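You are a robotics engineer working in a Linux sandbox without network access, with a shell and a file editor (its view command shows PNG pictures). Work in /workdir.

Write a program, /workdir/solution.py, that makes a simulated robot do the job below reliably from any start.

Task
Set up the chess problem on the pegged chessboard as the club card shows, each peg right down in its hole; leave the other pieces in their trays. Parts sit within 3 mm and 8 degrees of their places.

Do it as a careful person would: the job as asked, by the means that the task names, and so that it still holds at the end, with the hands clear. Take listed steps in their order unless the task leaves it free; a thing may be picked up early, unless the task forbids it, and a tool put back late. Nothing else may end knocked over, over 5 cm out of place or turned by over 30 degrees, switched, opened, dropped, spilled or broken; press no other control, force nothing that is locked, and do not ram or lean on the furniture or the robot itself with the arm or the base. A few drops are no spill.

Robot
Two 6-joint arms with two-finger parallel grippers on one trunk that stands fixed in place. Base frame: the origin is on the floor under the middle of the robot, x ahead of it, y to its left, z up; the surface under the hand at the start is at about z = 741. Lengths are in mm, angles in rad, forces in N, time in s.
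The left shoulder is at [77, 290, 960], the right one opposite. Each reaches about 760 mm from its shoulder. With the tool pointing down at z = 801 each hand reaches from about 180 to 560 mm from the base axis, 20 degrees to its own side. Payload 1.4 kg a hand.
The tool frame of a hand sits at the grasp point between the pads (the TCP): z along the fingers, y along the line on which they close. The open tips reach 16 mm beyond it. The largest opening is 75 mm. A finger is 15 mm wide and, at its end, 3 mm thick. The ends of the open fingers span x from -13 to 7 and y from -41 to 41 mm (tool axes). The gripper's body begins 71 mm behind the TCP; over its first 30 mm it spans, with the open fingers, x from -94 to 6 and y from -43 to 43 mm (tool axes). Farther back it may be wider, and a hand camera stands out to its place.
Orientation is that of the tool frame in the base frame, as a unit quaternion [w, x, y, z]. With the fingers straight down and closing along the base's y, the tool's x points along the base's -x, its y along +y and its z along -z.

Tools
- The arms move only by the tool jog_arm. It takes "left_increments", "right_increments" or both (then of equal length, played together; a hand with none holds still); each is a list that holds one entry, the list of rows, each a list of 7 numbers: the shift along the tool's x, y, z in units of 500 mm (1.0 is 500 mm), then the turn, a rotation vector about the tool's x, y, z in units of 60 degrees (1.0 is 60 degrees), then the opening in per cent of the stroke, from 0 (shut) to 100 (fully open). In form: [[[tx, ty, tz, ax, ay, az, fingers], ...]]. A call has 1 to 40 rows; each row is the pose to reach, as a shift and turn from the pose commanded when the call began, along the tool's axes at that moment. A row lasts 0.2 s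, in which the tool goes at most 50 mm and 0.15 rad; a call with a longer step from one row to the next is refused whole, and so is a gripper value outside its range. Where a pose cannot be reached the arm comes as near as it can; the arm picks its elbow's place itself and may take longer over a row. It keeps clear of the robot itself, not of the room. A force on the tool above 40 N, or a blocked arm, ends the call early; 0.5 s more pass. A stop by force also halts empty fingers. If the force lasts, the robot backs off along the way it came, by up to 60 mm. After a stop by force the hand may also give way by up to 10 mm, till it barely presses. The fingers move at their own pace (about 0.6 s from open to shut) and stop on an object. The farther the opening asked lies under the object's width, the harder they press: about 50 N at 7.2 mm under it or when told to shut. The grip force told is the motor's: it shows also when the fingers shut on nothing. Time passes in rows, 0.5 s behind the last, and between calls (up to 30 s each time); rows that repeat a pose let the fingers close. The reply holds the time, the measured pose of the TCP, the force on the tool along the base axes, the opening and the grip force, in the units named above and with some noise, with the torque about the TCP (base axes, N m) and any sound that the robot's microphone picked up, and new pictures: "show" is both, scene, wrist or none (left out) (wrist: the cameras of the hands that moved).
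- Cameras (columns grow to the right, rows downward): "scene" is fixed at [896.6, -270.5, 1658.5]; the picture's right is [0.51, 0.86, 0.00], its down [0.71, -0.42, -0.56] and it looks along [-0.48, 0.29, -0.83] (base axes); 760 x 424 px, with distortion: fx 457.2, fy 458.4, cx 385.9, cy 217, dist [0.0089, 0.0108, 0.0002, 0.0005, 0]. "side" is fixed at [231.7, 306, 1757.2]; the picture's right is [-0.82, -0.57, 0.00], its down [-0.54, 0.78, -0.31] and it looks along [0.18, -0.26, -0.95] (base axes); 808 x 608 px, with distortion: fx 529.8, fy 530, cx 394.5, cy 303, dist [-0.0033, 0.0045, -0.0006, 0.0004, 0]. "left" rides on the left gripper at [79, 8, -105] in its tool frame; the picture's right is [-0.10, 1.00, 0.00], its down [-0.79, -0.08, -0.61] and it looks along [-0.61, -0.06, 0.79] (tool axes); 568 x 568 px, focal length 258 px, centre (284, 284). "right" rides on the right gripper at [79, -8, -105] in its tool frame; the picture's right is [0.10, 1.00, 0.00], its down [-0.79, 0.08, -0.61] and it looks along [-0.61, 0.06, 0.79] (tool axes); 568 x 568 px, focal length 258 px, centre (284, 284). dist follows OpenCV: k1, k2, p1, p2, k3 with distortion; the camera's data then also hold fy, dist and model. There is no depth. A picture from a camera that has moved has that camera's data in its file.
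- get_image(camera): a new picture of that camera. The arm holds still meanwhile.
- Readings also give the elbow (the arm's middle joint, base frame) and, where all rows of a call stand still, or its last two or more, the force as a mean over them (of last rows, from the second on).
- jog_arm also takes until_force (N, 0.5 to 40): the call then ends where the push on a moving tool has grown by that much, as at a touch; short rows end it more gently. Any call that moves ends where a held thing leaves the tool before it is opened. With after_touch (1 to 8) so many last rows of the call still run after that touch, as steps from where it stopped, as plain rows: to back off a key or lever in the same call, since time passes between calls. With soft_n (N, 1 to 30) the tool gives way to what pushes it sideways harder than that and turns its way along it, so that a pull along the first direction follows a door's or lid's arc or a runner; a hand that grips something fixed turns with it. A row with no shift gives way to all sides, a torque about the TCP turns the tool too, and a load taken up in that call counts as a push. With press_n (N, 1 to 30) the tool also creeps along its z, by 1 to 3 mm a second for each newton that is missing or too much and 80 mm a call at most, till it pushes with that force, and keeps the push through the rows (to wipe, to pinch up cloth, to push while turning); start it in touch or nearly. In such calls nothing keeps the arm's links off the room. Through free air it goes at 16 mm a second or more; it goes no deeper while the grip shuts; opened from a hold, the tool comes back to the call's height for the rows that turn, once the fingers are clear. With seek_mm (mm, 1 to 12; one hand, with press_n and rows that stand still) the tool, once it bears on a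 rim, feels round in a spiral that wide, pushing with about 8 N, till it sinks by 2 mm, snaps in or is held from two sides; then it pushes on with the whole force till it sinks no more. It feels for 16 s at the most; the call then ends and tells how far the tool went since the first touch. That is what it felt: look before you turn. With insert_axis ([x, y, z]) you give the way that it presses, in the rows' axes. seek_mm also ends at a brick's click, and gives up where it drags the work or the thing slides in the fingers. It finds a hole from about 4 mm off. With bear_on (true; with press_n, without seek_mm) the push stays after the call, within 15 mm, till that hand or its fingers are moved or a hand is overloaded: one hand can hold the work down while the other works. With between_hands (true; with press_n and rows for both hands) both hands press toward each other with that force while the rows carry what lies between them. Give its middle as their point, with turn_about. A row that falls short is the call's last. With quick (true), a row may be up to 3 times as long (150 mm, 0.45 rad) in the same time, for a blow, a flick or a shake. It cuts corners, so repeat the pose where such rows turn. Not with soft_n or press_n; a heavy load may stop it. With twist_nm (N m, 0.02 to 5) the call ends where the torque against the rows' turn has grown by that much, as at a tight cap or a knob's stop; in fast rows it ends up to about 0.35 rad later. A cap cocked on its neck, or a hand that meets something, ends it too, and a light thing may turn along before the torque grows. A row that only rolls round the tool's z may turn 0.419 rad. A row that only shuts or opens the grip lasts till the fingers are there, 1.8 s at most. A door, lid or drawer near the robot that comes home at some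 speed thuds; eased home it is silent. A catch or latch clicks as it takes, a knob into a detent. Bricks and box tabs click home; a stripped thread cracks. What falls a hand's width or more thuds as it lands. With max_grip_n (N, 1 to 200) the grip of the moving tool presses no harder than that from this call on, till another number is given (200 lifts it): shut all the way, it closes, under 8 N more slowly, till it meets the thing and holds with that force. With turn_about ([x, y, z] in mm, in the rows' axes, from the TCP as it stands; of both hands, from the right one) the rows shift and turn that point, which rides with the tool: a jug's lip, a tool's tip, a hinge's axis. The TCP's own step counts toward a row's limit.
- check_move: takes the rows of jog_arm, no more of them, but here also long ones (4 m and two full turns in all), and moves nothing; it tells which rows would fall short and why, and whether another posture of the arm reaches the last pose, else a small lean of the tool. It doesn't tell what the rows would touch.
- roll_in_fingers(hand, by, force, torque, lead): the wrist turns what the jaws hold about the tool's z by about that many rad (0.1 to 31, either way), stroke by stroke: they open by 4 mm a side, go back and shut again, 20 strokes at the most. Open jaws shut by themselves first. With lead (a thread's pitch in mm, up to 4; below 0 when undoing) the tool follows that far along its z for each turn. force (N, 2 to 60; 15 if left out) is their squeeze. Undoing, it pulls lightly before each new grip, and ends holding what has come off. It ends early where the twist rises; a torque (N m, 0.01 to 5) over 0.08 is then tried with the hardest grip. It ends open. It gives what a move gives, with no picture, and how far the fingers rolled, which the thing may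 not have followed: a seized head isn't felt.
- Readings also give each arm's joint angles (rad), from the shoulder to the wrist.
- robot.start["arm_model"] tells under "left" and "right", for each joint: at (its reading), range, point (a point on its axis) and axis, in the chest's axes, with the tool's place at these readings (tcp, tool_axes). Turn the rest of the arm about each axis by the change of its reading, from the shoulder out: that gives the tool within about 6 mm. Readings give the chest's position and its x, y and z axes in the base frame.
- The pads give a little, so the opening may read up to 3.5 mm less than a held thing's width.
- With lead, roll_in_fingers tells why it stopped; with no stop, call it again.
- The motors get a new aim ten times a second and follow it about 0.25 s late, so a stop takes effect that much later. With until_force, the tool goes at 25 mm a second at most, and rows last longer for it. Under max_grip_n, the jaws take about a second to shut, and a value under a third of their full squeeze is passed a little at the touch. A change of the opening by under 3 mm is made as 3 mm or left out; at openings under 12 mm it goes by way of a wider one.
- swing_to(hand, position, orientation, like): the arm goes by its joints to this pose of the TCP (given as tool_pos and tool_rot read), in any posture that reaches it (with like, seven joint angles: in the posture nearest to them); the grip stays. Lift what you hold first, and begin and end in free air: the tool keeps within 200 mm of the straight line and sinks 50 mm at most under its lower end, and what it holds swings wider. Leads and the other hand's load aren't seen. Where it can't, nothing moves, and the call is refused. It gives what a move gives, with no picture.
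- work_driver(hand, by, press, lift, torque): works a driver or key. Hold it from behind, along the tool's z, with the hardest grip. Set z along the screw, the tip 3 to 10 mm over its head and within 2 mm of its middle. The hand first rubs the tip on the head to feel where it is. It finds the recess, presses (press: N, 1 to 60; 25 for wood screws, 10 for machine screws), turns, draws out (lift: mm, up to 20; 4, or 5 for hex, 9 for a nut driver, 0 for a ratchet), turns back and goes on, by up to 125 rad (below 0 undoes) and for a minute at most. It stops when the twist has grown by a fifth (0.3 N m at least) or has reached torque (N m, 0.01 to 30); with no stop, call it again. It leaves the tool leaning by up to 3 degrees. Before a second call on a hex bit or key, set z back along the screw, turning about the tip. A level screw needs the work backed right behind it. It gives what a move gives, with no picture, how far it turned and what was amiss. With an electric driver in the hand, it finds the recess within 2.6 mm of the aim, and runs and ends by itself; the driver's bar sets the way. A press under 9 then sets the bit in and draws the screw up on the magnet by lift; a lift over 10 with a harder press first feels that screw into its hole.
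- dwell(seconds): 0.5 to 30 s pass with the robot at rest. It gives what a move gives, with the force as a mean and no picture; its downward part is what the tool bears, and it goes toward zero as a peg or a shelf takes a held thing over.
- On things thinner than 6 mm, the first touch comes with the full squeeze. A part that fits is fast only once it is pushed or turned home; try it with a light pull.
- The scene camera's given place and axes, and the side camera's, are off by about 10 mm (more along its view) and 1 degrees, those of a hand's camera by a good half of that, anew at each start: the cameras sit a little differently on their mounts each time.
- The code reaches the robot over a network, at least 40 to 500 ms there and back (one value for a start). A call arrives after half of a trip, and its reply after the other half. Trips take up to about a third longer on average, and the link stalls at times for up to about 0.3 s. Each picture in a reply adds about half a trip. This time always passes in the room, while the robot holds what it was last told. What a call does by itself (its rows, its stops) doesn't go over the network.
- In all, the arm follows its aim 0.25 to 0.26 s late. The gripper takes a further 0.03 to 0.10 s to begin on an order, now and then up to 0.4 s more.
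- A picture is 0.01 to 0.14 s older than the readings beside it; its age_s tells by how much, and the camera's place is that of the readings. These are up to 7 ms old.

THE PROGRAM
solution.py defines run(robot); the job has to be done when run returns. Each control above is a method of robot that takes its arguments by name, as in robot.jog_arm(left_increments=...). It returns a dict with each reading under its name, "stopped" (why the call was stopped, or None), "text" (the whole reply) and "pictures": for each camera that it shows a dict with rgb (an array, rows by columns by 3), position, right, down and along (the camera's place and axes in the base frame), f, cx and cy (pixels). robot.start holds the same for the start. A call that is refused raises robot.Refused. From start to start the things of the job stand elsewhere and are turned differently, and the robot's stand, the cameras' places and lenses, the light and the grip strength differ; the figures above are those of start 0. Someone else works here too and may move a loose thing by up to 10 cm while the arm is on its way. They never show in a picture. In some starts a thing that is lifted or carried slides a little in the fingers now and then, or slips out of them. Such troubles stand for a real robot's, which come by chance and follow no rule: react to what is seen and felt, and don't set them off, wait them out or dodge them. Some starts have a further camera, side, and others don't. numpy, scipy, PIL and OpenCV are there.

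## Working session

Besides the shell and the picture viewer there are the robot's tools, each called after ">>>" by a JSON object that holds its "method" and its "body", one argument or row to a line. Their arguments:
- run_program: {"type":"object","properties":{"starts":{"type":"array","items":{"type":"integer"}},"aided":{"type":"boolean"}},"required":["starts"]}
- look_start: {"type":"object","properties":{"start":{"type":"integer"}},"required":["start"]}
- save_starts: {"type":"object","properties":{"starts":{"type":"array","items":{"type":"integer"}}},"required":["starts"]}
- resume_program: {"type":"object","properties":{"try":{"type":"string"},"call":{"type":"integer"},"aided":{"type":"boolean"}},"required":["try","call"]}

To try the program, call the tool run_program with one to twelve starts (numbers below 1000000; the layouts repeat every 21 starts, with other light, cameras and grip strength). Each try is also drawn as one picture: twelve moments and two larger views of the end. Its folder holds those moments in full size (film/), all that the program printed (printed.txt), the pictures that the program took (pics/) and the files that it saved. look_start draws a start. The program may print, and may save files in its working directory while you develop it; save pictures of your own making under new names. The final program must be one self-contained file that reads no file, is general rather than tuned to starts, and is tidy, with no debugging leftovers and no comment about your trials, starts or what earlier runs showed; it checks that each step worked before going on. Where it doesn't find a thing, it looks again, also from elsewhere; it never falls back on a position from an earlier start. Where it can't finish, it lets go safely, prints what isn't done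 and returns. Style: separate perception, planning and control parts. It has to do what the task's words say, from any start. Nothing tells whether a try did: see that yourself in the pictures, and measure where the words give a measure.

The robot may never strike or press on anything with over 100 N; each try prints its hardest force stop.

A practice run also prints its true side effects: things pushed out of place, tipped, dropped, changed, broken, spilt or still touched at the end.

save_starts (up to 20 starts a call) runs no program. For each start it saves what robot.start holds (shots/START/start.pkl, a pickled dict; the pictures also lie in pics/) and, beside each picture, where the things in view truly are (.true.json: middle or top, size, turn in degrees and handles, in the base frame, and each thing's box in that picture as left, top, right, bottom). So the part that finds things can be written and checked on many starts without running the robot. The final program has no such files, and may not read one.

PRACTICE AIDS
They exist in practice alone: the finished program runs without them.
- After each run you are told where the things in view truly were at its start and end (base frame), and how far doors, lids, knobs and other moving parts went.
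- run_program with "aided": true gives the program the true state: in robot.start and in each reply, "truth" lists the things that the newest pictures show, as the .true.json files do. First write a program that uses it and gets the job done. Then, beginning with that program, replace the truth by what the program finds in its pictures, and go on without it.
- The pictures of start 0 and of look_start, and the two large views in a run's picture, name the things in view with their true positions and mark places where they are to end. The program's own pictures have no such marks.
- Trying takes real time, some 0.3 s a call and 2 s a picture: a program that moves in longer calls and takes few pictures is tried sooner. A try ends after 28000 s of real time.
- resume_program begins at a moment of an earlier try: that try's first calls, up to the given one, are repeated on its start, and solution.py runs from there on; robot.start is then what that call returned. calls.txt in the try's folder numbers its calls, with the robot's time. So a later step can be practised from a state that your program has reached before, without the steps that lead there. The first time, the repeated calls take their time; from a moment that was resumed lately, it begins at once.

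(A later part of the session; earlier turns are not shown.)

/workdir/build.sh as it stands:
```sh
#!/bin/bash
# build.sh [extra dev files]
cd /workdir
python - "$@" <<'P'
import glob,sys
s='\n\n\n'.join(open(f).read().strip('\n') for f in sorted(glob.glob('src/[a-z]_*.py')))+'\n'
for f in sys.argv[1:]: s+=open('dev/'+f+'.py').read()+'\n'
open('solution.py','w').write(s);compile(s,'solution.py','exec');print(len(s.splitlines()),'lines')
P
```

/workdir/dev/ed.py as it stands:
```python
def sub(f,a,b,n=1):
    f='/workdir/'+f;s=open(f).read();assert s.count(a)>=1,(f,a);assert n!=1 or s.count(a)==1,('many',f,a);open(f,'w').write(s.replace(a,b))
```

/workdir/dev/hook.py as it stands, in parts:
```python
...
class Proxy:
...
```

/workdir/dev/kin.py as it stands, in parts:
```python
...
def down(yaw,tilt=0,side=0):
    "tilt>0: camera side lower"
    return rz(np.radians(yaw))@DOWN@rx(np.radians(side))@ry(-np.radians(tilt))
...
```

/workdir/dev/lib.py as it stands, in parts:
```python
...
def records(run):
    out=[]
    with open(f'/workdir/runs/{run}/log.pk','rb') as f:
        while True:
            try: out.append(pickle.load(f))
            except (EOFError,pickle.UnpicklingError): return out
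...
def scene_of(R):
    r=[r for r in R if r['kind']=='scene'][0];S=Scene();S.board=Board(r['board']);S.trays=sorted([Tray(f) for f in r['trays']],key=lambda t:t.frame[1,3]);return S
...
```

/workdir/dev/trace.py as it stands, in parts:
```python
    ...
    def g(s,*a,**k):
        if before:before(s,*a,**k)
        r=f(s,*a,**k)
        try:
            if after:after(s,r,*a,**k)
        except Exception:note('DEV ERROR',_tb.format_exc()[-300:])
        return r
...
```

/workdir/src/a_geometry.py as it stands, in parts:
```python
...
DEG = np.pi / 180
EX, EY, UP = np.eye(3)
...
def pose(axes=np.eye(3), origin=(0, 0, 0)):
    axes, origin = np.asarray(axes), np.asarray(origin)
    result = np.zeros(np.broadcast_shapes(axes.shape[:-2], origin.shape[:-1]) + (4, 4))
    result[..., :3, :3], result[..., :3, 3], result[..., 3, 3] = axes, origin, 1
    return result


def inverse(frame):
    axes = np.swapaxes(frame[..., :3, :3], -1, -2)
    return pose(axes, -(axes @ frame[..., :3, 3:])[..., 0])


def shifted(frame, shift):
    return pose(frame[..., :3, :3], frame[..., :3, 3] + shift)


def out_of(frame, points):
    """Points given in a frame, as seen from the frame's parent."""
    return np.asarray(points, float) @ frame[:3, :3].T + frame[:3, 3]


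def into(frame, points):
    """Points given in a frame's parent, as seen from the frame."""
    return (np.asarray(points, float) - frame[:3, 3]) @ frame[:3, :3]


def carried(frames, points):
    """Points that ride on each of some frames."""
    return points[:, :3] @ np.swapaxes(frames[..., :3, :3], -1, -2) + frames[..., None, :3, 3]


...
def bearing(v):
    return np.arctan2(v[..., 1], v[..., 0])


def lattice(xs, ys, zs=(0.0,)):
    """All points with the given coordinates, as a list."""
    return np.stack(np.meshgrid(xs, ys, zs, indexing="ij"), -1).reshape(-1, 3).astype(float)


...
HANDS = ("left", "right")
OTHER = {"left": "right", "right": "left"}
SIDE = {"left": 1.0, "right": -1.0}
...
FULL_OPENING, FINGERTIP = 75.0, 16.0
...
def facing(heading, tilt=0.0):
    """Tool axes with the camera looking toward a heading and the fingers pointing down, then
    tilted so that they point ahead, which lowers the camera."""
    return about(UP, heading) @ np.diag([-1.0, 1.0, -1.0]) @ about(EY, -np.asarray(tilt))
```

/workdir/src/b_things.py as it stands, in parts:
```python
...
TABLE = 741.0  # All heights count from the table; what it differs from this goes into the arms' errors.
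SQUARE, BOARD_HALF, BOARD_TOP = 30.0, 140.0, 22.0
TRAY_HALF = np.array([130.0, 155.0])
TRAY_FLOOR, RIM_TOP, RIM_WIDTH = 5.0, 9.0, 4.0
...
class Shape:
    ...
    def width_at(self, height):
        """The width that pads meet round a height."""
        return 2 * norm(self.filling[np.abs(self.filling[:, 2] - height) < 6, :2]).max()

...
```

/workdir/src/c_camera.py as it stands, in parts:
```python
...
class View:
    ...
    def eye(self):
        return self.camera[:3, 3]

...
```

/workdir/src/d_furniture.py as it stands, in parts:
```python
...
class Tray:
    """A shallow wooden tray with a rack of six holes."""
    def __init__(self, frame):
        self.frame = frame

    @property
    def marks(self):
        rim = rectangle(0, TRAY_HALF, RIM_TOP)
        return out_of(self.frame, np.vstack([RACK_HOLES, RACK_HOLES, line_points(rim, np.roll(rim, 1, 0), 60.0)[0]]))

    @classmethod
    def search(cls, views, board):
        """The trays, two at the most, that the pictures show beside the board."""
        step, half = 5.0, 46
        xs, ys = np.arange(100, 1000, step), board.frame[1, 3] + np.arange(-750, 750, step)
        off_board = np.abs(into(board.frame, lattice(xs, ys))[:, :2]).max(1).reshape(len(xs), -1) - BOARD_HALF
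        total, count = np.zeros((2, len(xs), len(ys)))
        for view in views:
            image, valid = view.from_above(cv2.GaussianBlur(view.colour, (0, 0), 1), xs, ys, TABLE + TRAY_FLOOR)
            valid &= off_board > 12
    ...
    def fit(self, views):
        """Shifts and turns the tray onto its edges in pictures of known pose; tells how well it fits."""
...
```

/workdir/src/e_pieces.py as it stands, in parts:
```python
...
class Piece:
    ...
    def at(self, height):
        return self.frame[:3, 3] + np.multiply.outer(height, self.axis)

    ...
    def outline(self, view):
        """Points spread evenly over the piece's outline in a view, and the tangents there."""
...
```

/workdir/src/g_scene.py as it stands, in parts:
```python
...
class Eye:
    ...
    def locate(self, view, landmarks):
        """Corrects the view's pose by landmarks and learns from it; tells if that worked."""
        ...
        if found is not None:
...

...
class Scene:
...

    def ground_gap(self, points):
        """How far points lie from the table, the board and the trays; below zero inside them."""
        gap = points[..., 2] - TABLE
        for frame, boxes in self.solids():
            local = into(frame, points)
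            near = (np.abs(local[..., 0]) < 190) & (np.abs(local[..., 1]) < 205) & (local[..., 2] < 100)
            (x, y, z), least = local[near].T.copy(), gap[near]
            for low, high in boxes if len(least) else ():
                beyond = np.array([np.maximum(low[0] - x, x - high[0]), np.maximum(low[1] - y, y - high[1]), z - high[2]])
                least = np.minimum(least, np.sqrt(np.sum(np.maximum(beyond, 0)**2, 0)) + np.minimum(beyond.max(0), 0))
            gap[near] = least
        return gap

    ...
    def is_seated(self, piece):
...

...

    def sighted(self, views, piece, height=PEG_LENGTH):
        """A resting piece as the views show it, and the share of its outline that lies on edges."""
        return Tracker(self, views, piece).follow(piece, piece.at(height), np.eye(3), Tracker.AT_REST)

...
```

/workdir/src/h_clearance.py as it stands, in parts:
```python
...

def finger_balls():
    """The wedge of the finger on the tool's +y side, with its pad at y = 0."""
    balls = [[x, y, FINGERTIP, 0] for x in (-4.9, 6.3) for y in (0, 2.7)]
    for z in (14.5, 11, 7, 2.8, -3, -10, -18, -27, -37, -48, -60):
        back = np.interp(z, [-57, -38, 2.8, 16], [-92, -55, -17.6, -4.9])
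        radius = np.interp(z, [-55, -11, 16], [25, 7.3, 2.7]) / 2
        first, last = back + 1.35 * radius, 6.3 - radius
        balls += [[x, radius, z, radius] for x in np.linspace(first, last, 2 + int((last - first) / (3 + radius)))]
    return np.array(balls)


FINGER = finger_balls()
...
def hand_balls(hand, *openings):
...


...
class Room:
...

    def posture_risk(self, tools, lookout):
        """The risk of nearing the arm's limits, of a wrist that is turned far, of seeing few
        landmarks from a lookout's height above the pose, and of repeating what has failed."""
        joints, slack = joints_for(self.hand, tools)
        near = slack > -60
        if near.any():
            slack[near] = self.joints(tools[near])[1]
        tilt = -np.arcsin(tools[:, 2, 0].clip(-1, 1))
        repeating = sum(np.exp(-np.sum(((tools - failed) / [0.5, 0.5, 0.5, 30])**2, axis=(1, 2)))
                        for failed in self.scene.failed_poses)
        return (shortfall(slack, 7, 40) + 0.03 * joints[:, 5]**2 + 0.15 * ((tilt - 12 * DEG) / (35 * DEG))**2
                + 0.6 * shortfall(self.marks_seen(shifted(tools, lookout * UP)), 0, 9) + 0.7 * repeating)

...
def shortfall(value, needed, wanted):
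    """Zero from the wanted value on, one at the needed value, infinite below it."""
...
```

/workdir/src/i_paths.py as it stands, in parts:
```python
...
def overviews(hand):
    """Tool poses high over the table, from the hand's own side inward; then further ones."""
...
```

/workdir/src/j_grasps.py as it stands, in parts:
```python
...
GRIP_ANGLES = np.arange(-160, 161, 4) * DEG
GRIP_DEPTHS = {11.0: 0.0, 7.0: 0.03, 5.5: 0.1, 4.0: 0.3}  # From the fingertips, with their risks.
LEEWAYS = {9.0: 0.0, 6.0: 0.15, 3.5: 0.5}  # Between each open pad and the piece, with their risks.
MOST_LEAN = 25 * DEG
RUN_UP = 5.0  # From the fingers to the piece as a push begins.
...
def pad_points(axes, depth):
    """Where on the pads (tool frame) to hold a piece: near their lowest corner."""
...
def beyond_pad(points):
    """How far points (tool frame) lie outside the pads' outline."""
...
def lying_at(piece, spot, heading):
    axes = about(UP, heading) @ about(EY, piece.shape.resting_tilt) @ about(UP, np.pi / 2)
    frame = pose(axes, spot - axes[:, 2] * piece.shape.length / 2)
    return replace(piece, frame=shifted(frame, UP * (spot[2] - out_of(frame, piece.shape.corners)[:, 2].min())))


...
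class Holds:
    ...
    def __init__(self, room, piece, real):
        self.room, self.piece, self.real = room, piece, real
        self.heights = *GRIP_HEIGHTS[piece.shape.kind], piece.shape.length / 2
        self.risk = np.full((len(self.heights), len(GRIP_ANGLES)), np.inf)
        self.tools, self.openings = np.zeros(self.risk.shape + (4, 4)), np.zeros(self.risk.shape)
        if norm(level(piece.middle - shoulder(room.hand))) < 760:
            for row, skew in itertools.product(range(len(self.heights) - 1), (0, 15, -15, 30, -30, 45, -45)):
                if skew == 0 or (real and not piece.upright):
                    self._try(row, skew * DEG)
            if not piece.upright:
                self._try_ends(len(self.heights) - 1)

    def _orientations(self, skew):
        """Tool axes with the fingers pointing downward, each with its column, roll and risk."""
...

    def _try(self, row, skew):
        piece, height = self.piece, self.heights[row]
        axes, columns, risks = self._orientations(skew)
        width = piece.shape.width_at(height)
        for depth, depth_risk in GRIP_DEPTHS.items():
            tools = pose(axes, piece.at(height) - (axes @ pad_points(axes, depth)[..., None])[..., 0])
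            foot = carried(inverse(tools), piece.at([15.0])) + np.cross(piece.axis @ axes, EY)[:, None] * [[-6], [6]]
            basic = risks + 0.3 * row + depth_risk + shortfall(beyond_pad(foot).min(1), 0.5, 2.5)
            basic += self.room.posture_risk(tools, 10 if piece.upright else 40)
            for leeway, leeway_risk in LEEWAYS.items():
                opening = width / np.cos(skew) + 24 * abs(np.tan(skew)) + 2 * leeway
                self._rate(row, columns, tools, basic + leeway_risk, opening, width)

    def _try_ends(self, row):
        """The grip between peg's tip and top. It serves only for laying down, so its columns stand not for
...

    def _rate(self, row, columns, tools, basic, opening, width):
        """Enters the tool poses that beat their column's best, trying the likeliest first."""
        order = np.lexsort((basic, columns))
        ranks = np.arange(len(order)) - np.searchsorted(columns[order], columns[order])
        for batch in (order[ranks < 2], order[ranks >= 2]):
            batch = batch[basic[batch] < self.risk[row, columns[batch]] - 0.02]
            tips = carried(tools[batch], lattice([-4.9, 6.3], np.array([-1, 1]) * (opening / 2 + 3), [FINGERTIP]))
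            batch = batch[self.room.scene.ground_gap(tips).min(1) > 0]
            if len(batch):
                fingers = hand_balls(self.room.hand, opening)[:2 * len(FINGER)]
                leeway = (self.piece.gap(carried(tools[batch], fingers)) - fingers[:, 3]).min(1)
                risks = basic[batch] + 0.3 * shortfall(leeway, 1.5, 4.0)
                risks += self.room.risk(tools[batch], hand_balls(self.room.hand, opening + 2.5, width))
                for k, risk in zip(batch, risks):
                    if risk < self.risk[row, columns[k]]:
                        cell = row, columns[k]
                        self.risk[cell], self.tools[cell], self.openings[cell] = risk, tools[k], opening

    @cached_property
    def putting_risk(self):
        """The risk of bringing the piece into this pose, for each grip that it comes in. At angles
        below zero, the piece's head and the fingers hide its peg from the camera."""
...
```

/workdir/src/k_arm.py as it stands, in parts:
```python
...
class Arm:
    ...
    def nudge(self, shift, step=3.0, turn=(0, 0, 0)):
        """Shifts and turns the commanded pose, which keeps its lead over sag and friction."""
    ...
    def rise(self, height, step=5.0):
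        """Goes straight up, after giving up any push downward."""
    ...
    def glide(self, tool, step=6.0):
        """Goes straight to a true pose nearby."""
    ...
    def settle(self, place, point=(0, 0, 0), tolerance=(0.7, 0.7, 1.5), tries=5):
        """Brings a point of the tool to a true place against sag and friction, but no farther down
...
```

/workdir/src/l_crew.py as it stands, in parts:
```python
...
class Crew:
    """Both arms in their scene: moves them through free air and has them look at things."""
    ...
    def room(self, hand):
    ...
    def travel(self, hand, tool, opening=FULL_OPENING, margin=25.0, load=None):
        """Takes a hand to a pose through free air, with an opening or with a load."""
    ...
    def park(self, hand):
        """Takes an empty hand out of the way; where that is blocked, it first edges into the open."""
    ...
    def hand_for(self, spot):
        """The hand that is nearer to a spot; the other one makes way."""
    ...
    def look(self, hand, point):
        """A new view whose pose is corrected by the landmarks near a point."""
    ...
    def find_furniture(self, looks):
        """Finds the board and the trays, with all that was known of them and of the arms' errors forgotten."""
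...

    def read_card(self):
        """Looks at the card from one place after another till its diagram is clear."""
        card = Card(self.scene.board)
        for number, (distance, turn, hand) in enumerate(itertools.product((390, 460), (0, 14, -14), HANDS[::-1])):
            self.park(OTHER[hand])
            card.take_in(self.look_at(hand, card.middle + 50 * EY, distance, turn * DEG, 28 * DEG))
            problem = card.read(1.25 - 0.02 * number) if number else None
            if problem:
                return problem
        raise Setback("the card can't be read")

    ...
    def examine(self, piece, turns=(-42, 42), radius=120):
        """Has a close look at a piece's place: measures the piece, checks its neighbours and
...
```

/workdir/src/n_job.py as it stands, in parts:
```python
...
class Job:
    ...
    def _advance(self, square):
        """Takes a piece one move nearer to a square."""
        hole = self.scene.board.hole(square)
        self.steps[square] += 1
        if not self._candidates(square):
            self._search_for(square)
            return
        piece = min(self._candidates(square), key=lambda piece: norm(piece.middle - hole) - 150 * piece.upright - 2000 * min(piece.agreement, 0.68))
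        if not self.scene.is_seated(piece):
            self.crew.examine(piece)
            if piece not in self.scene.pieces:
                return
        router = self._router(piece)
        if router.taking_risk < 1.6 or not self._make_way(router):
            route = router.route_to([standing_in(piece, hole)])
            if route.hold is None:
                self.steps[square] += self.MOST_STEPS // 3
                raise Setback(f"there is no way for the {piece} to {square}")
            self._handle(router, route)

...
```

```bash
cd /workdir/dev && export OMP_NUM_THREADS=1 OPENBLAS_NUM_THREADS=1; cp -r ../src ../src_023; cat > e1.py <<'E'
from ed import sub
# ground gap with a weight on heights
sub('src/g_scene.py','''    def ground_gap(self, points):
        """How far points lie from the table, the board and the trays; below zero inside them."""
        gap = points[..., 2] - TABLE
''','''    def ground_gap(self, points, stretch=1.0):
        """How far points lie from the table, the board and the trays; below zero inside them.
        Heights count by a stretch more than level distances."""
        gap = stretch * (points[..., 2] - TABLE)
''')
sub('src/g_scene.py','''                beyond = np.array([np.maximum(low[0] - x, x - high[0]), np.maximum(low[1] - y, y - high[1]), z - high[2]])
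''','''                beyond = np.array([np.maximum(low[0] - x, x - high[0]), np.maximum(low[1] - y, y - high[1]),
                                   stretch * (z - high[2])])
''')
sub('src/g_scene.py','''    def sighted(self, views''','''    def refit_tray(self, views, tray):
        """Measures a tray anew and takes the pieces in it to have gone with it; tells if it was seen."""
        seen = Tray(tray.frame)
        if not views or seen.fit(views) < 0.45:
            return False
        for piece in self.pieces + self.lost:
            if tray.gap(piece.middle) < 0:
                piece.frame = seen.frame @ inverse(tray.frame) @ piece.frame
        tray.frame = seen.frame
        return True

    def sighted(self, views''')
sub('src/d_furniture.py','''    @classmethod
    def search(cls, views, board):''','''    def gap(self, point):
        """How far a point lies outside the tray's outline."""
        return (np.abs(into(self.frame, point)[:2]) - TRAY_HALF).max()

    @classmethod
    def search(cls, views, board):''')
sub('src/l_crew.py','''    def read_card(self):''','''    def check_tray(self, tray):
        """Measures where a tray stands beside the board, as a slight push moves it."""
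        hand, views = self.hand_for(tray.frame[:3, 3]), []
        for tool in overviews(hand)[1:3]:
            self.travel(hand, tool)
            views.append(self.arms[hand].look())
        views = [view for view in views if self.arms[hand].eye.locate(view, [self.scene.board])]
        self.surprises += not self.scene.refit_tray(views, tray)

    def read_card(self):''')
sub('src/n_job.py','''        if not self.scene.is_seated(piece):
            self.crew.examine(piece)
''','''        if not self.scene.is_seated(piece):
            for tray in self.scene.trays:
                if tray.gap(piece.middle) < 50:
                    self.crew.check_tray(tray)
            self.crew.examine(piece)
''')
# finger edges
sub('src/h_clearance.py','''def finger_balls():
    """The wedge of the finger on the tool's +y side, with its pad at y = 0."""
    balls = [[x, y, FINGERTIP, 0] for x in (-4.9, 6.3) for y in (0, 2.7)]
    for z in (14.5, 11, 7, 2.8, -3, -10, -18, -27, -37, -48, -60):
        back = np.interp(z, [-57, -38, 2.8, 16], [-92, -55, -17.6, -4.9])
        radius = np.interp(z, [-55, -11, 16], [25, 7.3, 2.7]) / 2
        first''','''def finger_section(z):
    """Where a finger's back is at a place along the tool, and how thick the finger is there."""
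    return np.interp(z, [-57, -38, 2.8, 16], [-92, -55, -17.6, -4.9]), np.interp(z, [-55, -11, 16], [25, 7.3, 2.7])


def finger_edges(opening):
    """Points along the outer edges of the fingers' ends, and all across the gap that their tips sweep."""
    z = FINGERTIP - np.arange(0, 17, 2.0)
    back, thickness = finger_section(z)
    edges = [np.c_[x, side * (opening / 2 + thickness), z] for x in (back, np.full(len(z), 6.3)) for side in (-1, 1)]
    across = np.linspace(-1, 1, 3 + int(opening / RIM_WIDTH)) * (opening / 2 + thickness[0])
    return np.vstack(edges + [lattice([-4.9, 0.7, 6.3], across, [FINGERTIP])])


def finger_balls():
    """The wedge of the finger on the tool's +y side, with its pad at y = 0."""
    balls = [[x, y, FINGERTIP, 0] for x in (-4.9, 6.3) for y in (0, 2.7)]
    for z in (14.5, 11, 7, 2.8, -3, -10, -18, -27, -37, -48, -60):
        back, radius = np.divide(finger_section(z), [1, 2])
        first''')
sub('src/h_clearance.py','''    def posture_risk(self''','''    def catching_risk(self, tools, opening):
        """The risk that the fingers land on the rack or a rim, or drag it along as they shut."""
        return shortfall(self.scene.ground_gap(carried(tools, finger_edges(opening)), 3.0).min(-1), 1.2, 4.5)

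    def posture_risk(self''')
f='src/j_grasps.py'
sub(f,'LEEWAYS = {9.0: 0.0, 6.0: 0.15, 3.5: 0.5} ','LEEWAYS = {9.0: 0.0, 6.0: 0.15, 3.5: 0.5, 2.0: 1.0} ')
sub(f,'MOST_LEAN = 25','ON_PEG = 4.0  # The height at which pads take the peg.\nMOST_LEAN = 25')
sub(f,'''piece.shape.length / 2
        self.risk =''','''piece.shape.length / 2, ON_PEG
        self.risk =''')
sub(f,'''            for row, skew in itertools.product(range(len(self.heights) - 1), (0, 15, -15, 30, -30, 45, -45)):
                if skew == 0 or (real and not piece.upright):
                    self._try(row, skew * DEG)
            if not piece.upright:
                self._try_ends(len(self.heights) - 1)
''','''            *body_rows, end_row, peg_row = range(len(self.heights))
            skews = np.array([0, 15, -15, 30, -30, 45, -45] if real and not piece.upright else [0]) * DEG
            for row, skew in itertools.product(body_rows, skews):
                self._try_body(row, skew)
            if not piece.upright:
                self._try_ends(end_row)
                for skew in skews[:5]:
                    self._try_peg(peg_row, skew)
''')
sub(f,'def _try(self, row, skew):','def _try_body(self, row, skew):')
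sub(f,'''    def _rate(self''','''    def _try_peg(self, row, skew):
        """The grip by the peg, which needs no more room than the piece's foot. It serves only for laying down."""
        piece, width = self.piece, self.piece.shape.width_at(ON_PEG)
        axes, columns, risks = self._orientations(skew)
        for depth, height in itertools.product((7.0, 4.5), ON_PEG - np.arange(0, 7, 1.5)):
            tools = pose(axes, piece.at(height) - (axes @ pad_points(axes, depth)[..., None])[..., 0])
            basic = risks + 0.3 * row + shortfall(-beyond_pad(carried(inverse(tools), piece.at([ON_PEG])))[:, 0], 0.5, 3.0)
            basic += self.room.posture_risk(tools, 40) + 0.5 * (GRIP_ANGLES[columns] < 0)
            for leeway, leeway_risk in list(LEEWAYS.items())[1:]:
                opening = width / np.cos(skew) + 8 * abs(np.tan(skew)) + 2 * leeway
                self._rate(row, columns, tools, basic + leeway_risk, opening, width)

    def _rate(self''')
sub(f,'''            tips = carried(tools[batch], lattice([-4.9, 6.3], np.array([-1, 1]) * (opening / 2 + 3), [FINGERTIP]))
            batch = batch[self.room.scene.ground_gap(tips).min(1) > 0]
            if len(batch):
                fingers = hand_balls(self.room.hand, opening)[:2 * len(FINGER)]
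                leeway = (self.piece.gap(carried(tools[batch], fingers)) - fingers[:, 3]).min(1)
                risks = basic[batch] + 0.3 * shortfall(leeway, 1.5, 4.0)
                risks += self.room.risk(tools[batch], hand_balls(self.room.hand, opening + 2.5, width))
                for k, risk in zip(batch, risks):
                    if risk < self.risk[row, columns[k]]:
                        cell = row, columns[k]
                        self.risk[cell], self.tools[cell], self.openings[cell] = risk, tools[k], opening
''','''XXX''')
sub(f,'''            batch = batch[basic[batch] < self.risk[row, columns[batch]] - 0.02]
XXX''','''            risks = basic[batch]
            for measure in measures:
                hopeful = risks < self.risk[row, columns[batch]] - 0.02
                batch, risks = batch[hopeful], risks[hopeful]
                risks += measure(tools[batch]) if len(batch) else 0
            for k, risk in zip(batch, risks):
                cell = row, columns[k]
                if risk < self.risk[cell]:
                    self.risk[cell], self.tools[cell], self.openings[cell] = risk, tools[k], opening
''')
sub(f,'''        order = np.lexsort((basic, columns))
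''','''        measures = (partial(self.room.catching_risk, opening=opening), partial(self._brushing_risk, opening=opening),
                    partial(self.room.risk, balls=hand_balls(self.room.hand, opening + 1, width)))
        order = np.lexsort((basic, columns))
''')
sub(f,'''    def _rate(self''','''    def _brushing_risk(self, tools, opening):
        fingers = hand_balls(self.room.hand, opening)[:2 * len(FINGER)]
        return 0.3 * shortfall((self.piece.gap(carried(tools, fingers)) - fingers[:, 3]).min(1), 1.5, 4.0)

    def _rate(self''')
E
python3 e1.py; grep -n "def desc" -A6 g1.py; python3 q7.py 023_start13:321:h6 023_start16:60:e8 & python3 q7.py 023_start6:460:d5 023_start17:535:g1 023_start20:412:d5; wait
```

```text
22:def desc(p,r):
23-    if r.hold is None:return 'NONE'
24-    T=p.frame@r.hold.tool;A=T[:3,:3];sk=np.degrees(np.arcsin(A[:,1]@p.axis));ro=np.degrees(np.arcsin(A[2,1]))
25-    return f"{r.hold.hand[0]}{-np.degrees(np.arcsin(A[2,0])):.0f}"+(f'k{sk:.0f}' if abs(sk)>3 else '')+(f'o{ro:.0f}' if abs(ro)>3 else '')+(f's{r.hold.height}' if r.hold.height!=GRIP_HEIGHTS[p.shape.kind][0] else '')+('H' if r.stop.upright else 'T')
26-if __name__=='__main__':
27-  E=eyes()
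28-  for s in map(int,sys.argv[1:]):
023_start6:460:d5 white queen [714. 358. 754.] head 51 taking 2.2 route 5.8 l35o-7s4.0T 36s
023_start17:535:g1 white king [411. 449. 754.] head -132 taking 0.4 route 3.3 l8s41T 15s
023_start20:412:d5 white queen [551. 158. 754.] head 34 taking 0.1 route 2.1 l-5k-15o-10H 3s
023_start13:321:h6 white knight [544. 142. 754.] head -159 taking 2.4 route 6.5 l32k-83s24.4T 45s
023_start16:60:e8 black rook [ 475. -147.  755.] head -3 taking 1.5 route 4.6 r20s4.0T 16s
```

```bash
cd /workdir/dev && export OMP_NUM_THREADS=1 OPENBLAS_NUM_THREADS=1; cat > q31.py <<'E'
from lib import *
for a in sys.argv[1:]:
    run,ns=a.split(':');R=records(run);S=scene_of(R)
    for r in R:
        if r['kind']=='view' and str(r['n']) in ns.split(','):
            E=finger_edges(r['opening']);P=out_of(r['tool'],E);g=S.ground_gap(P,3.);k=g.argmin();B=hand_balls(r['hand'],r['opening']);b=S.ground_gap(carried(r['tool'],B))-B[:,3]
            print(run,r['n'],'edge %.1f'%g[k],E[k],P[k],'lowest %.1f'%P[:,2].min(),'ball %.1f'%b.min(),B[b.argmin()],'roll %.1f'%(r['tool'][2,1]*57))
E
python3 q31.py 023_start20:425 023_start17:547 023_start16:82,100,120,135,173,730 023_start13:334,351; grep -h "get down" ../runs/023_start1[59]/notes.txt | grep SETB
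```

```text
023_start20 425 edge 0.4 [ 6.3  15.47 16.  ] [554.55 173.87 749.93] lowest 747.6 ball 1.6 [-4.9 23.2 16.   0. ] roll -9.7
023_start17 547 edge -0.7 [ -4.9 -14.3  16. ] [383.94 437.2  749.01] lowest 748.7 ball 3.9 [-4.9  23.85 16.    0.  ] roll 1.3
023_start16 82 edge 3.0 [ -4.9  -22.25  16.  ] [ 479.46 -171.62  758.6 ] lowest 754.8 ball 1.7 [ -4.9  -19.55  16.     0.  ] roll 5.7
023_start16 100 edge 2.6 [ 6.3  19.15 16.  ] [ 481.58 -128.64  750.62] lowest 750.6 ball 1.1 [ -4.9  -16.45  16.     0.  ] roll -7.5
023_start16 120 edge 4.2 [ -6.82 -17.29  14.  ] [ 477.33 -163.97  757.84] lowest 752.8 ball 2.2 [ -7.31 -16.03  11.     1.78] roll -5.4
023_start16 135 edge 2.7 [ -4.9  -22.25  16.  ] [ 479.71 -171.65  758.53] lowest 754.8 ball 1.5 [ -4.9  -19.55  16.     0.  ] roll 6.2
023_start16 173 edge 2.9 [ -4.9  -15.44  16.  ] [ 478.6  -163.46  756.72] lowest 753.5 ball 2.4 [ -7.31 -18.38  11.     1.78] roll -5.3
023_start16 730 edge 3.2 [ 6.3  20.43 12.  ] [498.89 295.7  756.92] lowest 753.0 ball 3.1 [ 4.52 18.83 11.    1.78] roll -0.3
023_start13 334 edge 3.6 [ 0.7  19.15 16.  ] [540.37 159.19 757.13] lowest 753.4 ball 3.5 [-1.29 17.93 14.5   1.48] roll 1.9
023_start13 351 edge 3.6 [ 6.3  34.02 10.  ] [574.21 159.23 757.14] lowest 751.6 ball 3.4 [ 4.18 32.42  7.    2.12] roll 0.0
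[157] SETBACK the fingers don't get down to the black rook
[328] SETBACK the fingers don't get down to the black pawn
[317] SETBACK the fingers don't get down to the black pawn
```

```bash
cd /workdir/dev && export OMP_NUM_THREADS=1 OPENBLAS_NUM_THREADS=1; cat > q31.py <<'E'
"all aim views taken while the hand presses down"
from lib import *
z=FINGERTIP-np.arange(0,20,.5);back,th=finger_section(z)
for run in sys.argv[1:]:
    R=records(run);S=scene_of(R);calls={r['call']:r for r in R if r['kind']=='call'};last=-9
    for r in R:
        if r['kind']=='view' and r['tag']=='aim':
            h=r['hand'];c=calls.get(r['n']-1)
            if c is None or c['name']!='jog_arm':continue
            q=c['reply'];F=np.array(q.get(h+'_mean force',q[h+'_contact_force']))
            if F[2]<9:continue
            if r['n']-last<9:last=r['n'];continue
            last=r['n'];w=r['opening']
            E=np.array([[x,s*(w/2+f*t),zz] for zz,b,t in zip(z,back,th) for x in np.linspace(b,6.3,14) for f in (0,.5,1) for s in (-1,1)])
            P=out_of(r['tool'],E);g=S.ground_gap(P);k=g.argmin();t=min(S.trays,key=lambda t:t.gap(P[k]))
            print(run[:3]+run[9:],r['n'],'gap %.1f'%g[k],E[k].round(1),'tray',into(t.frame,P[k]).round(1),'t%.0f'%(-np.arcsin(r['tool'][2,0])/DEG),'F',F.round(),'M',np.round(q[h+'_moment'],1))
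E
python3 q31.py $(ls ../runs | grep "^02[013]") | sed 's/  */ /g'
```

```text
02110 433 gap 1.0 [ -4.9 -21.2 16. ] tray [-289.1 -228.7 1. ] t-37 F [-8. 1. 11.] M [0.1 0. 0.2]
02111 77 gap 1.0 [ 6.3 -15.4 16. ] tray [125.9 -87.8 10. ] t12 F [ 3. 3. 13.] M [-0.1 0.2 -0.1]
02111 197 gap 2.5 [-4.9 18.7 16. ] tray [ 199. -240. 2.5] t-33 F [-2. 8. 11.] M [ 0.2 0.2 -0.2]
02111 401 gap 2.5 [ -4.9 -24.5 16. ] tray [-285.7 -215.5 2.5] t-31 F [-1. 8. 12.] M [ 0. -0.3 0.2]
02112 131 gap 2.1 [ -4.9 -18.8 16. ] tray [ 267.1 -221.9 2.1] t-34 F [-2. 7. 10.] M [ 0.1 -0.2 0.2]
0212 712 gap 1.7 [-4.9 18. 16. ] tray [ 277.1 -220.1 1.7] t-37 F [-6. -7. 13.] M [-0.1 -0.1 -0.2]
0213 308 gap 1.5 [-4.9 18.6 16. ] tray [ 287.4 -240.1 1.5] t-33 F [-6. -3. 11.] M [-0.2 -0.1 -0.1]
0213 537 gap 0.6 [ 6.3 17.8 9. ] tray [ 90.6 -72.6 17. ] t16 F [-5. 1. 13.] M [-0.2 0.1 -0. ]
0214 202 gap 3.2 [ -4.9 -20. 16. ] tray [ 126.1 -120.1 12.2] t-10 F [ 3. -4. 14.] M [-0.2 0.2 0.1]
0215 109 gap 2.8 [-4.9 20.2 16. ] tray [-304.7 -253.5 2.8] t-24 F [ 2. 4. 12.] M [ 0.2 0.2 -0.1]
0215 770 gap 1.7 [ 6.3 -17.4 16. ] tray [-267.9 -280.2 1.7] t12 F [-3. 3. 15.] M [-0.2 0.2 -0. ]
0216 98 gap 3.6 [ -4.9 -19.6 16. ] tray [ 251. -224.3 3.6] t-32 F [-3. 8. 11.] M [ 0.2 -0.2 0.2]
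02313 334 gap 3.4 [-2.3 19.2 16. ] tray [ 93.4 -33.8 17.4] t26 F [-2. 0. 10.] M [-0.2 0. 0. ]
02313 351 gap 2.9 [ 6.3 34.4 7.5] tray [92.5 -2.7 18.4] t24 F [ 2. 1. 12.] M [-0.2 0.4 -0.1]
02313 395 gap 5.7 [-4.9 21.9 16. ] tray [132.9 -5.4 13.9] t-27 F [-1. -3. 12.] M [-0.6 0.1 -0.2]
02313 423 gap -0.3 [ 6.3 24.6 16. ] tray [103. -43.7 4.7] t33 F [ 4. -4. 9.] M [ 0.1 0.2 -0. ]
02313 485 gap 11.3 [ 6.3 21.6 14. ] tray [100.9 16.5 19.7] t29 F [-5. 0. 14.] M [0.3 0.1 0.1]
02313 499 gap 11.1 [ 6.3 21.6 14. ] tray [100.8 15.9 19.7] t29 F [-4. -0. 16.] M [0.3 0.1 0.1]
02315 151 gap 0.7 [-4.9 19.7 16. ] tray [ 75.3 -95.3 17.6] t21 F [-8. -1. 19.] M [ 0.3 -0. 0.1]
02315 173 gap 1.8 [ -4.9 -18.6 16. ] tray [ 112.5 -113. 6.8] t-3 F [ 4. -0. 10.] M [ 0.1 -0. -0. ]
02315 201 gap 2.6 [ -4.9 -23.1 16. ] tray [-276.8 -198.1 2.6] t-32 F [-3. 8. 11.] M [ 0.1 -0.3 0.2]
02315 323 gap 4.4 [-4.9 21.1 16. ] tray [-124.3 -27.8 13. ] t-21 F [-0. 7. 13.] M [ 0. 0.4 -0.1]
02315 429 gap 2.8 [ -4.9 -17.8 16. ] tray [ 222.8 -194.8 2.8] t-38 F [-6. 8. 19.] M [ 1.3 -0.6 0.5]
02316 80 gap 1.7 [ -4.9 -19.6 16. ] tray [-83.9 -96.5 17.8] t20 F [-6. -2. 16.] M [-0.4 0. -0.1]
02316 96 gap 1.2 [ -4.9 -16.4 16. ] tray [-88. -95.5 18.2] t20 F [-4. 0. 12.] M [-0.2 0. -0.1]
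02316 115 gap 2.6 [ -8.7 -15.8 12. ] tray [-90.1 -96.5 19.1] t-5 F [ 1. -1. 13.] M [ 0.1 -0. -0. ]
02316 133 gap 1.5 [ -4.9 -19.6 16. ] tray [-83.9 -96.2 17.8] t20 F [-5. -0. 14.] M [-0.3 0. -0.1]
02316 170 gap 1.6 [ -6.8 -16.6 14. ] tray [-88.1 -96.3 17.9] t-0 F [ 1. 1. 16.] M [ 0.2 -0. -0.1]
02316 187 gap 2.6 [ 2.9 -32. 16. ] tray [-125.5 -63.6 11.6] t11 F [-1. -1. 11.] M [ 0.2 -0.2 0. ]
02316 525 gap -0.3 [ 6.3 -17.8 16. ] tray [191.8 -39.4 -0.3] t25 F [5. 1. 9.] M [ 0. 0.2 -0. ]
02316 552 gap 1.9 [ -4.9 -17.6 16. ] tray [ 223.2 -181.1 1.9] t-32 F [ 2. 12. 11.] M [ 0.2 0.2 -0.2]
02316 642 gap 2.3 [ -4.9 -20.7 16. ] tray [-294.5 -199.5 2.3] t-38 F [-4. 0. 12.] M [ 0.1 0.7 -0.3]
02316 725 gap 2.7 [ 6.3 20.9 10. ] tray [ 92.6 -51.7 17.7] t12 F [-3. 2. 19.] M [-0.3 0. -0. ]
02317 569 gap 3.1 [-1.5 18.4 16. ] tray [ 1.9 -150.8 12.1] t-5 F [-2. -0. 11.] M [0.2 0.1 0. ]
02319 311 gap 3.7 [-4.9 17.7 16. ] tray [-184.8 -95.8 23.2] t39 F [ -9. -12. 24.] M [0.2 0.4 0.2]
02319 336 gap 1.0 [-18.3 23.3 2. ] tray [-187.4 -103. 22.2] t14 F [ 3. -1. 11.] M [0.2 0.2 0. ]
02319 364 gap 3.0 [ -4.9 -17.2 16. ] tray [-274.4 -199.4 3. ] t-36 F [-2. 6. 10.] M [ 0.1 -0. 0.2]
02319 517 gap 3.4 [ 6.3 -13.5 16. ] tray [130.5 -46.8 12.4] t4 F [4. 2. 9.] M [-0.1 -0.1 0. ]
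02320 368 gap 1.8 [ -4.9 -21. 16. ] tray [-251.7 -188.6 1.8] t-38 F [-3. -2. 12.] M [1.2 0.3 0.2]
02320 673 gap 1.6 [ -4.9 -20.8 16. ] tray [ 250.1 -218.9 1.6] t-32 F [-8. -0. 12.] M [0.2 0.2 0.2]
0236 363 gap 1.9 [ -4.9 -21.2 16. ] tray [ 258.6 -223.9 1.9] t-37 F [-5. 5. 10.] M [ 0.1 -0.1 0.1]
0236 390 gap 3.2 [-4.9 24.8 16. ] tray [ 260.1 -269.6 3.2] t-33 F [-0. 8. 11.] M [ 0.2 0.3 -0.2]
```

```bash
cd /workdir/dev && cat > probe.py <<'E'
def run(robot):
    robot=Proxy(robot);c=Crew(robot);c.find_furniture(4);S=c.scene;B=S.board
    z=FINGERTIP-np.arange(0,20,.5);back,th=finger_section(z);w=30
    def gap(v):
        E=np.array([[x,s*(v.opening/2+f*t),zz] for zz,b,t in zip(z,back,th) for x in np.linspace(b,6.3,14) for f in (0,1) for s in (-1,1)])
        return S.ground_gap(out_of(v.tool,E)).min()
    left=np.cross(UP,B.away);top=B.frame[:3,3]+BOARD_TOP*UP;h0=bearing(B.away)
    for h in HANDS:
        c.park(OTHER[h]);a=c.arms[h];s=SIDE[h];o=[]
        tests=[('t-30',h0+s*-100*DEG,-30,-UP),('t0',h0,0,-UP),('t30',h0,30,-UP),('out',h0,15,-s*left),('front',h0+s*90*DEG,0,-s*left)]
        for name,head,tilt,way in tests:
          try:
            A=facing(head,tilt*DEG);E=finger_edges(w)@A.T
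            if way[2]:T=pose(A,top-(50 if tilt<10 else -30)*B.away+s*10*left-E[:,2].min()*UP)
            else:
                # the board's near edge
                way=B.away;head=h0-s*90*DEG if name=='out' else h0+np.pi;A=facing(head,(0 if name=='out' else -5)*DEG);E=finger_edges(w)@A.T
                lo=E[:,2].min();P=E[E[:,2]<lo+7];T=pose(A,top-(BOARD_HALF+(P@way).max())*way-(lo+7)*UP+s*20*left)
            c.travel(h,shifted(T,30*UP-6*way),w,15.);c.look(h,top);a.glide(shifted(T,10*UP-6*way));c.look(h,top)
            a.settle(T[:3,3]-6*way,tolerance=(1,1,1));r=[]
            for k in range(6):
                if k:a.nudge(3*way,2.)
                v=c.look(h,top);r.append('%.1f%s/%.0f'%(gap(v),'' if v.located else '?',-a.force@way))
                if -a.force@way>(16 if way[2] else 8):break
            print(h[0],name,*r);a.nudge(-8*way);a.rise(40)
          except Setback as e:print(h[0],name,e)
    c.park(h)
E
cd /workdir && ./build.sh hook probe
```

```text
2926 lines
```

>>> {"method": "run_program", "body": {
  "starts": [13,16,15],
  "aided": true
}}

```text
start 13: the program ran to its end; ended at 144 s after 96 calls; force stops 0; side effects: none; picture: runs/024_start13/film.png
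truly, at the start (base frame, mm): pegged chessboard middle [563.0, -57.0, 745.0], turned -102.0 degrees; white pegged king middle [465.0, 182.0, 747.0], turned -133.0 degrees; white pegged pawn middle [471.0, 270.0, 747.0], turned 70.0 degrees; white pegged knight middle [558.0, 140.0, 746.0], turned -72.0 degrees; white pegged queen middle [694.0, 179.0, 748.0], turned -25.0 degrees; black pegged pawn middle [447.0, -500.0, 758.0], turned -23.0 degrees; black pegged rook middle [409.0, -477.0, 750.0], turned -74.0 degrees; black pegged king middle [630.0, -448.0, 747.0], turned 21.0 degrees; black pegged pawn middle [539.0, -507.0, 758.0], turned 137.0 degrees; black pegged queen middle [486.0, -385.0, 771.0], turned -94.0 degrees; white pegged rook middle [538.0, 313.0, 764.0], turned -94.0 degrees; black chessmen tray middle [551.0, -390.0, 742.0], turned -94.0 degrees; black player clock key middle [171.0, 701.0, 780.0], slid to -0.0 (shut 0.0, open 3.0); black pegged knight middle [552.0, -450.0, 765.0], turned -94.0 degrees; clock reset key middle [116.0, 705.0, 777.0], slid to -0.0 (shut 0.0, open 3.0); white pegged bishop middle [608.0, 308.0, 767.0], turned -94.0 degrees
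truly, at the end (base frame, mm): pegged chessboard middle [563.0, -57.0, 745.0], turned -102.0 degrees; white pegged king middle [465.0, 182.0, 747.0], turned -133.0 degrees; white pegged pawn middle [471.0, 270.0, 747.0], turned 70.0 degrees; white pegged knight middle [558.0, 140.0, 746.0], turned -72.0 degrees; white pegged queen middle [694.0, 179.0, 748.0], turned -25.0 degrees; black pegged pawn middle [447.0, -500.0, 758.0], turned -23.0 degrees; black pegged rook middle [409.0, -477.0, 750.0], turned -74.0 degrees; black pegged king middle [630.0, -448.0, 747.0], turned 21.0 degrees; black pegged pawn middle [539.0, -507.0, 758.0], turned 137.0 degrees; black pegged queen middle [486.0, -385.0, 771.0], turned -94.0 degrees; white pegged rook middle [538.0, 313.0, 764.0], turned -94.0 degrees; black chessmen tray middle [551.0, -390.0, 742.0], turned -94.0 degrees; white pegged bishop middle [608.0, 308.0, 767.0], turned -94.0 degrees; black pegged knight middle [552.0, -450.0, 765.0], turned -94.0 degrees; white chessmen tray middle [599.0, 248.0, 742.0], turned -94.0 degrees; black player clock key middle [171.0, 701.0, 780.0], slid to -0.0 (shut 0.0, open 3.0)
truly, parts that move: black player clock key slides from 0 (shut) to 3 (open) mm: -0 at the start, -0 to -0 on the way, -0 at the end; clock reset key slides from 0 (shut) to 3 (open) mm: -0 at the start, -0 to -0 on the way, -0 at the end
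l t-30 there is no free way for the left arm
l t0 there is no free way for the left arm
l t30 the left arm stopped short (out of reach)
l out 7.1/3 3.1/3 0.7/5 0.7/5 0.7/6 0.6/6
l front there is no free way for the left arm
r t-30 there is no free way for the right arm
r t0 the right arm stopped short (out of reach)
r t30 6.8/-0 7.0/0 4.2/1 2.2/1 1.6/6 1.6/9
r out 5.6/-1 4.5/3 1.7/2 0.7/4 0.6/5 0.7/4
r front there is no free way for the right arm

start 16: the program crashed; ended at 88 s after 51 calls; force stops 1, the hardest at 40 N; side effects: none; picture: runs/024_start16/film.png
truly, at the start (base frame, mm): pegged chessboard middle [574.0, 77.0, 754.0], turned -89.0 degrees; white pegged king middle [406.0, 472.0, 757.0], turned -47.0 degrees; white pegged pawn middle [435.0, 370.0, 768.0], turned 69.0 degrees; white pegged knight middle [605.0, 356.0, 756.0], turned 29.0 degrees; white pegged queen middle [521.0, 278.0, 757.0], turned -104.0 degrees; black pegged pawn middle [430.0, -345.0, 768.0], turned -36.0 degrees; black pegged rook middle [465.0, -153.0, 757.0], turned 87.0 degrees; black pegged king middle [532.0, -154.0, 757.0], turned -89.0 degrees; black pegged pawn middle [563.0, -435.0, 751.0], turned 1.0 degrees; sandwich press switch middle [496.0, -667.0, 931.0], turned to -7.0 degrees (shut -7.0, open 7.0); empty can middle [20.0, -641.0, 961.0], turned -177.0 degrees; black pegged queen middle [506.0, -257.0, 780.0], turned -87.0 degrees; black pegged knight middle [579.0, -313.0, 775.0], turned -87.0 degrees; empty can middle [-65.0, -646.0, 961.0], turned -177.0 degrees; black chessmen tray middle [571.0, -254.0, 752.0], turned -87.0 degrees; white pegged rook middle [471.0, 442.0, 773.0], turned -87.0 degrees
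truly, at the end (base frame, mm): pegged chessboard middle [575.0, 76.0, 754.0], turned -89.0 degrees; white pegged king middle [406.0, 472.0, 757.0], turned -47.0 degrees; white pegged pawn middle [435.0, 370.0, 768.0], turned 69.0 degrees; white pegged knight middle [605.0, 356.0, 756.0], turned 29.0 degrees; white pegged queen middle [521.0, 278.0, 757.0], turned -104.0 degrees; black pegged pawn middle [430.0, -345.0, 768.0], turned -36.0 degrees; black pegged rook middle [465.0, -153.0, 757.0], turned 87.0 degrees; black pegged king middle [532.0, -154.0, 757.0], turned -89.0 degrees; black pegged pawn middle [563.0, -435.0, 751.0], turned 1.0 degrees; white pegged bishop middle [541.0, 446.0, 777.0], turned -87.0 degrees; white chessmen tray middle [539.0, 386.0, 752.0], turned -87.0 degrees; white pegged rook middle [471.0, 442.0, 773.0], turned -87.0 degrees; blue patch plug middle [734.0, 353.0, 754.0], turned -176.0 degrees; blue patch plug middle [765.0, 355.0, 754.0], turned -176.0 degrees; blue patch lead middle [741.0, 484.0, 751.0]; yellow patch plug middle [796.0, 357.0, 754.0], turned -176.0 degrees
truly, parts that move: sandwich press switch turns from -7 (shut) to 7 (open) degrees: -7 at the start, -7 to -7 on the way, -7 at the end
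l t-30 the left arm stopped short (out of reach)
l t0 the left arm stopped short (out of reach)
l t30 the left arm stopped short (out of reach)
l out the left arm stopped short (stopped in row 9 (left hand): the force on the tool passed its limit at 40 N (the readings are from after the stop); the commanded pose is now the measured one)
l front there is no free way for the left arm
Traceback (most recent call last):
  File "solution.py", line 2907, in run
    c.park(OTHER[h]);a=c.arms[h];s=SIDE[h];o=[]
    ~~~~~~^^^^^^^^^^
  File "solution.py", line 2282, in park
    self.travel(hand, place)
    ~~~~~~~~~~~^^^^^^^^^^^^^
  File "solution.py", line 2274, in travel
    arm.follow(way)
    ~~~~~~~~~~^^^^^
  File "solution.py", line 2202, in follow
    self._play(commands[1:] + fine[-1:] * 3)
    ~~~~~~~~~~^^^^^^^^^^^^^^^^^^^^^^^^^^^^^^
  File "solution.py", line 2188, in _play
    raise Setback(f"the {self.hand} arm stopped short ({reply['stopped'] or 'out of reach'})")
<run_path>.Setback: the left arm stopped short (out of reach)

start 15: the program ran to its end; ended at 149 s after 121 calls; force stops 0; side effects: none; picture: runs/024_start15/film.png
truly, at the start (base frame, mm): pegged chessboard middle [541.0, 74.0, 742.0], turned -92.0 degrees; white pegged king middle [393.0, 416.0, 748.0], turned 72.0 degrees; white pegged pawn middle [390.0, 336.0, 745.0], turned 75.0 degrees; white pegged knight middle [573.0, 473.0, 744.0], turned -119.0 degrees; white pegged queen middle [475.0, 272.0, 747.0], turned -11.0 degrees; black pegged pawn middle [459.0, -135.0, 756.0], turned -141.0 degrees; black pegged rook middle [451.0, -343.0, 746.0], turned 90.0 degrees; black pegged king middle [532.0, -382.0, 746.0], turned 6.0 degrees; black pegged pawn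 middle [547.0, -129.0, 747.0], turned -173.0 degrees; sandwich press switch middle [498.0, -656.0, 919.0], turned to -7.0 degrees (shut -7.0, open 7.0); empty can middle [21.0, -641.0, 949.0], turned -176.0 degrees; black pegged queen middle [499.0, -246.0, 768.0], turned -86.0 degrees; black pegged knight middle [573.0, -300.0, 763.0], turned -86.0 degrees; black chessmen tray middle [563.0, -241.0, 740.0], turned -86.0 degrees; white pegged rook middle [448.0, 452.0, 761.0], turned -86.0 degrees; white chessmen tray middle [517.0, 397.0, 740.0], turned -86.0 degrees
truly, at the end (base frame, mm): pegged chessboard middle [541.0, 74.0, 742.0], turned -92.0 degrees; white pegged king middle [393.0, 416.0, 748.0], turned 72.0 degrees; white pegged pawn middle [390.0, 336.0, 745.0], turned 75.0 degrees; white pegged knight middle [573.0, 473.0, 744.0], turned -119.0 degrees; white pegged queen middle [475.0, 272.0, 747.0], turned -11.0 degrees; black pegged pawn middle [459.0, -135.0, 756.0], turned -141.0 degrees; black pegged rook middle [451.0, -343.0, 746.0], turned 90.0 degrees; black pegged king middle [532.0, -382.0, 746.0], turned 6.0 degrees; black pegged pawn middle [547.0, -129.0, 747.0], turned -173.0 degrees; white pegged rook middle [448.0, 452.0, 761.0], turned -86.0 degrees; black pegged queen middle [499.0, -246.0, 768.0], turned -86.0 degrees; white chessmen tray middle [517.0, 397.0, 740.0], turned -86.0 degrees; white pegged bishop middle [517.0, 458.0, 765.0], turned -86.0 degrees; black pegged knight middle [573.0, -300.0, 763.0], turned -86.0 degrees; black chessmen tray middle [563.0, -241.0, 740.0], turned -86.0 degrees; empty can middle [21.0, -641.0, 949.0], turned -176.0 degrees
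truly, parts that move: sandwich press switch turns from -7 (shut) to 7 (open) degrees: -7 at the start, -7 to -7 on the way, -7 at the end
l t-30 the left arm stopped short (out of reach)
l t0 8.6/1 1.5/0 1.5/2 1.5/2 1.5/6 1.5/11
l t30 6.1/1 4.2/2 2.2/0 1.4/4 1.4/8 1.3/11
l out 5.8/1 2.8/2 0.6/2 0.6/4 0.7/5 0.6/6
l front there is no free way for the left arm
r t-30 there is no free way for the right arm
r t0 the right arm stopped short (out of reach)
r t30 the right arm stopped short (out of reach)
r out 5.8/-1 4.2/3 2.4/3 0.6/3 0.6/4 0.7/5
r front there is no free way for the right arm
```

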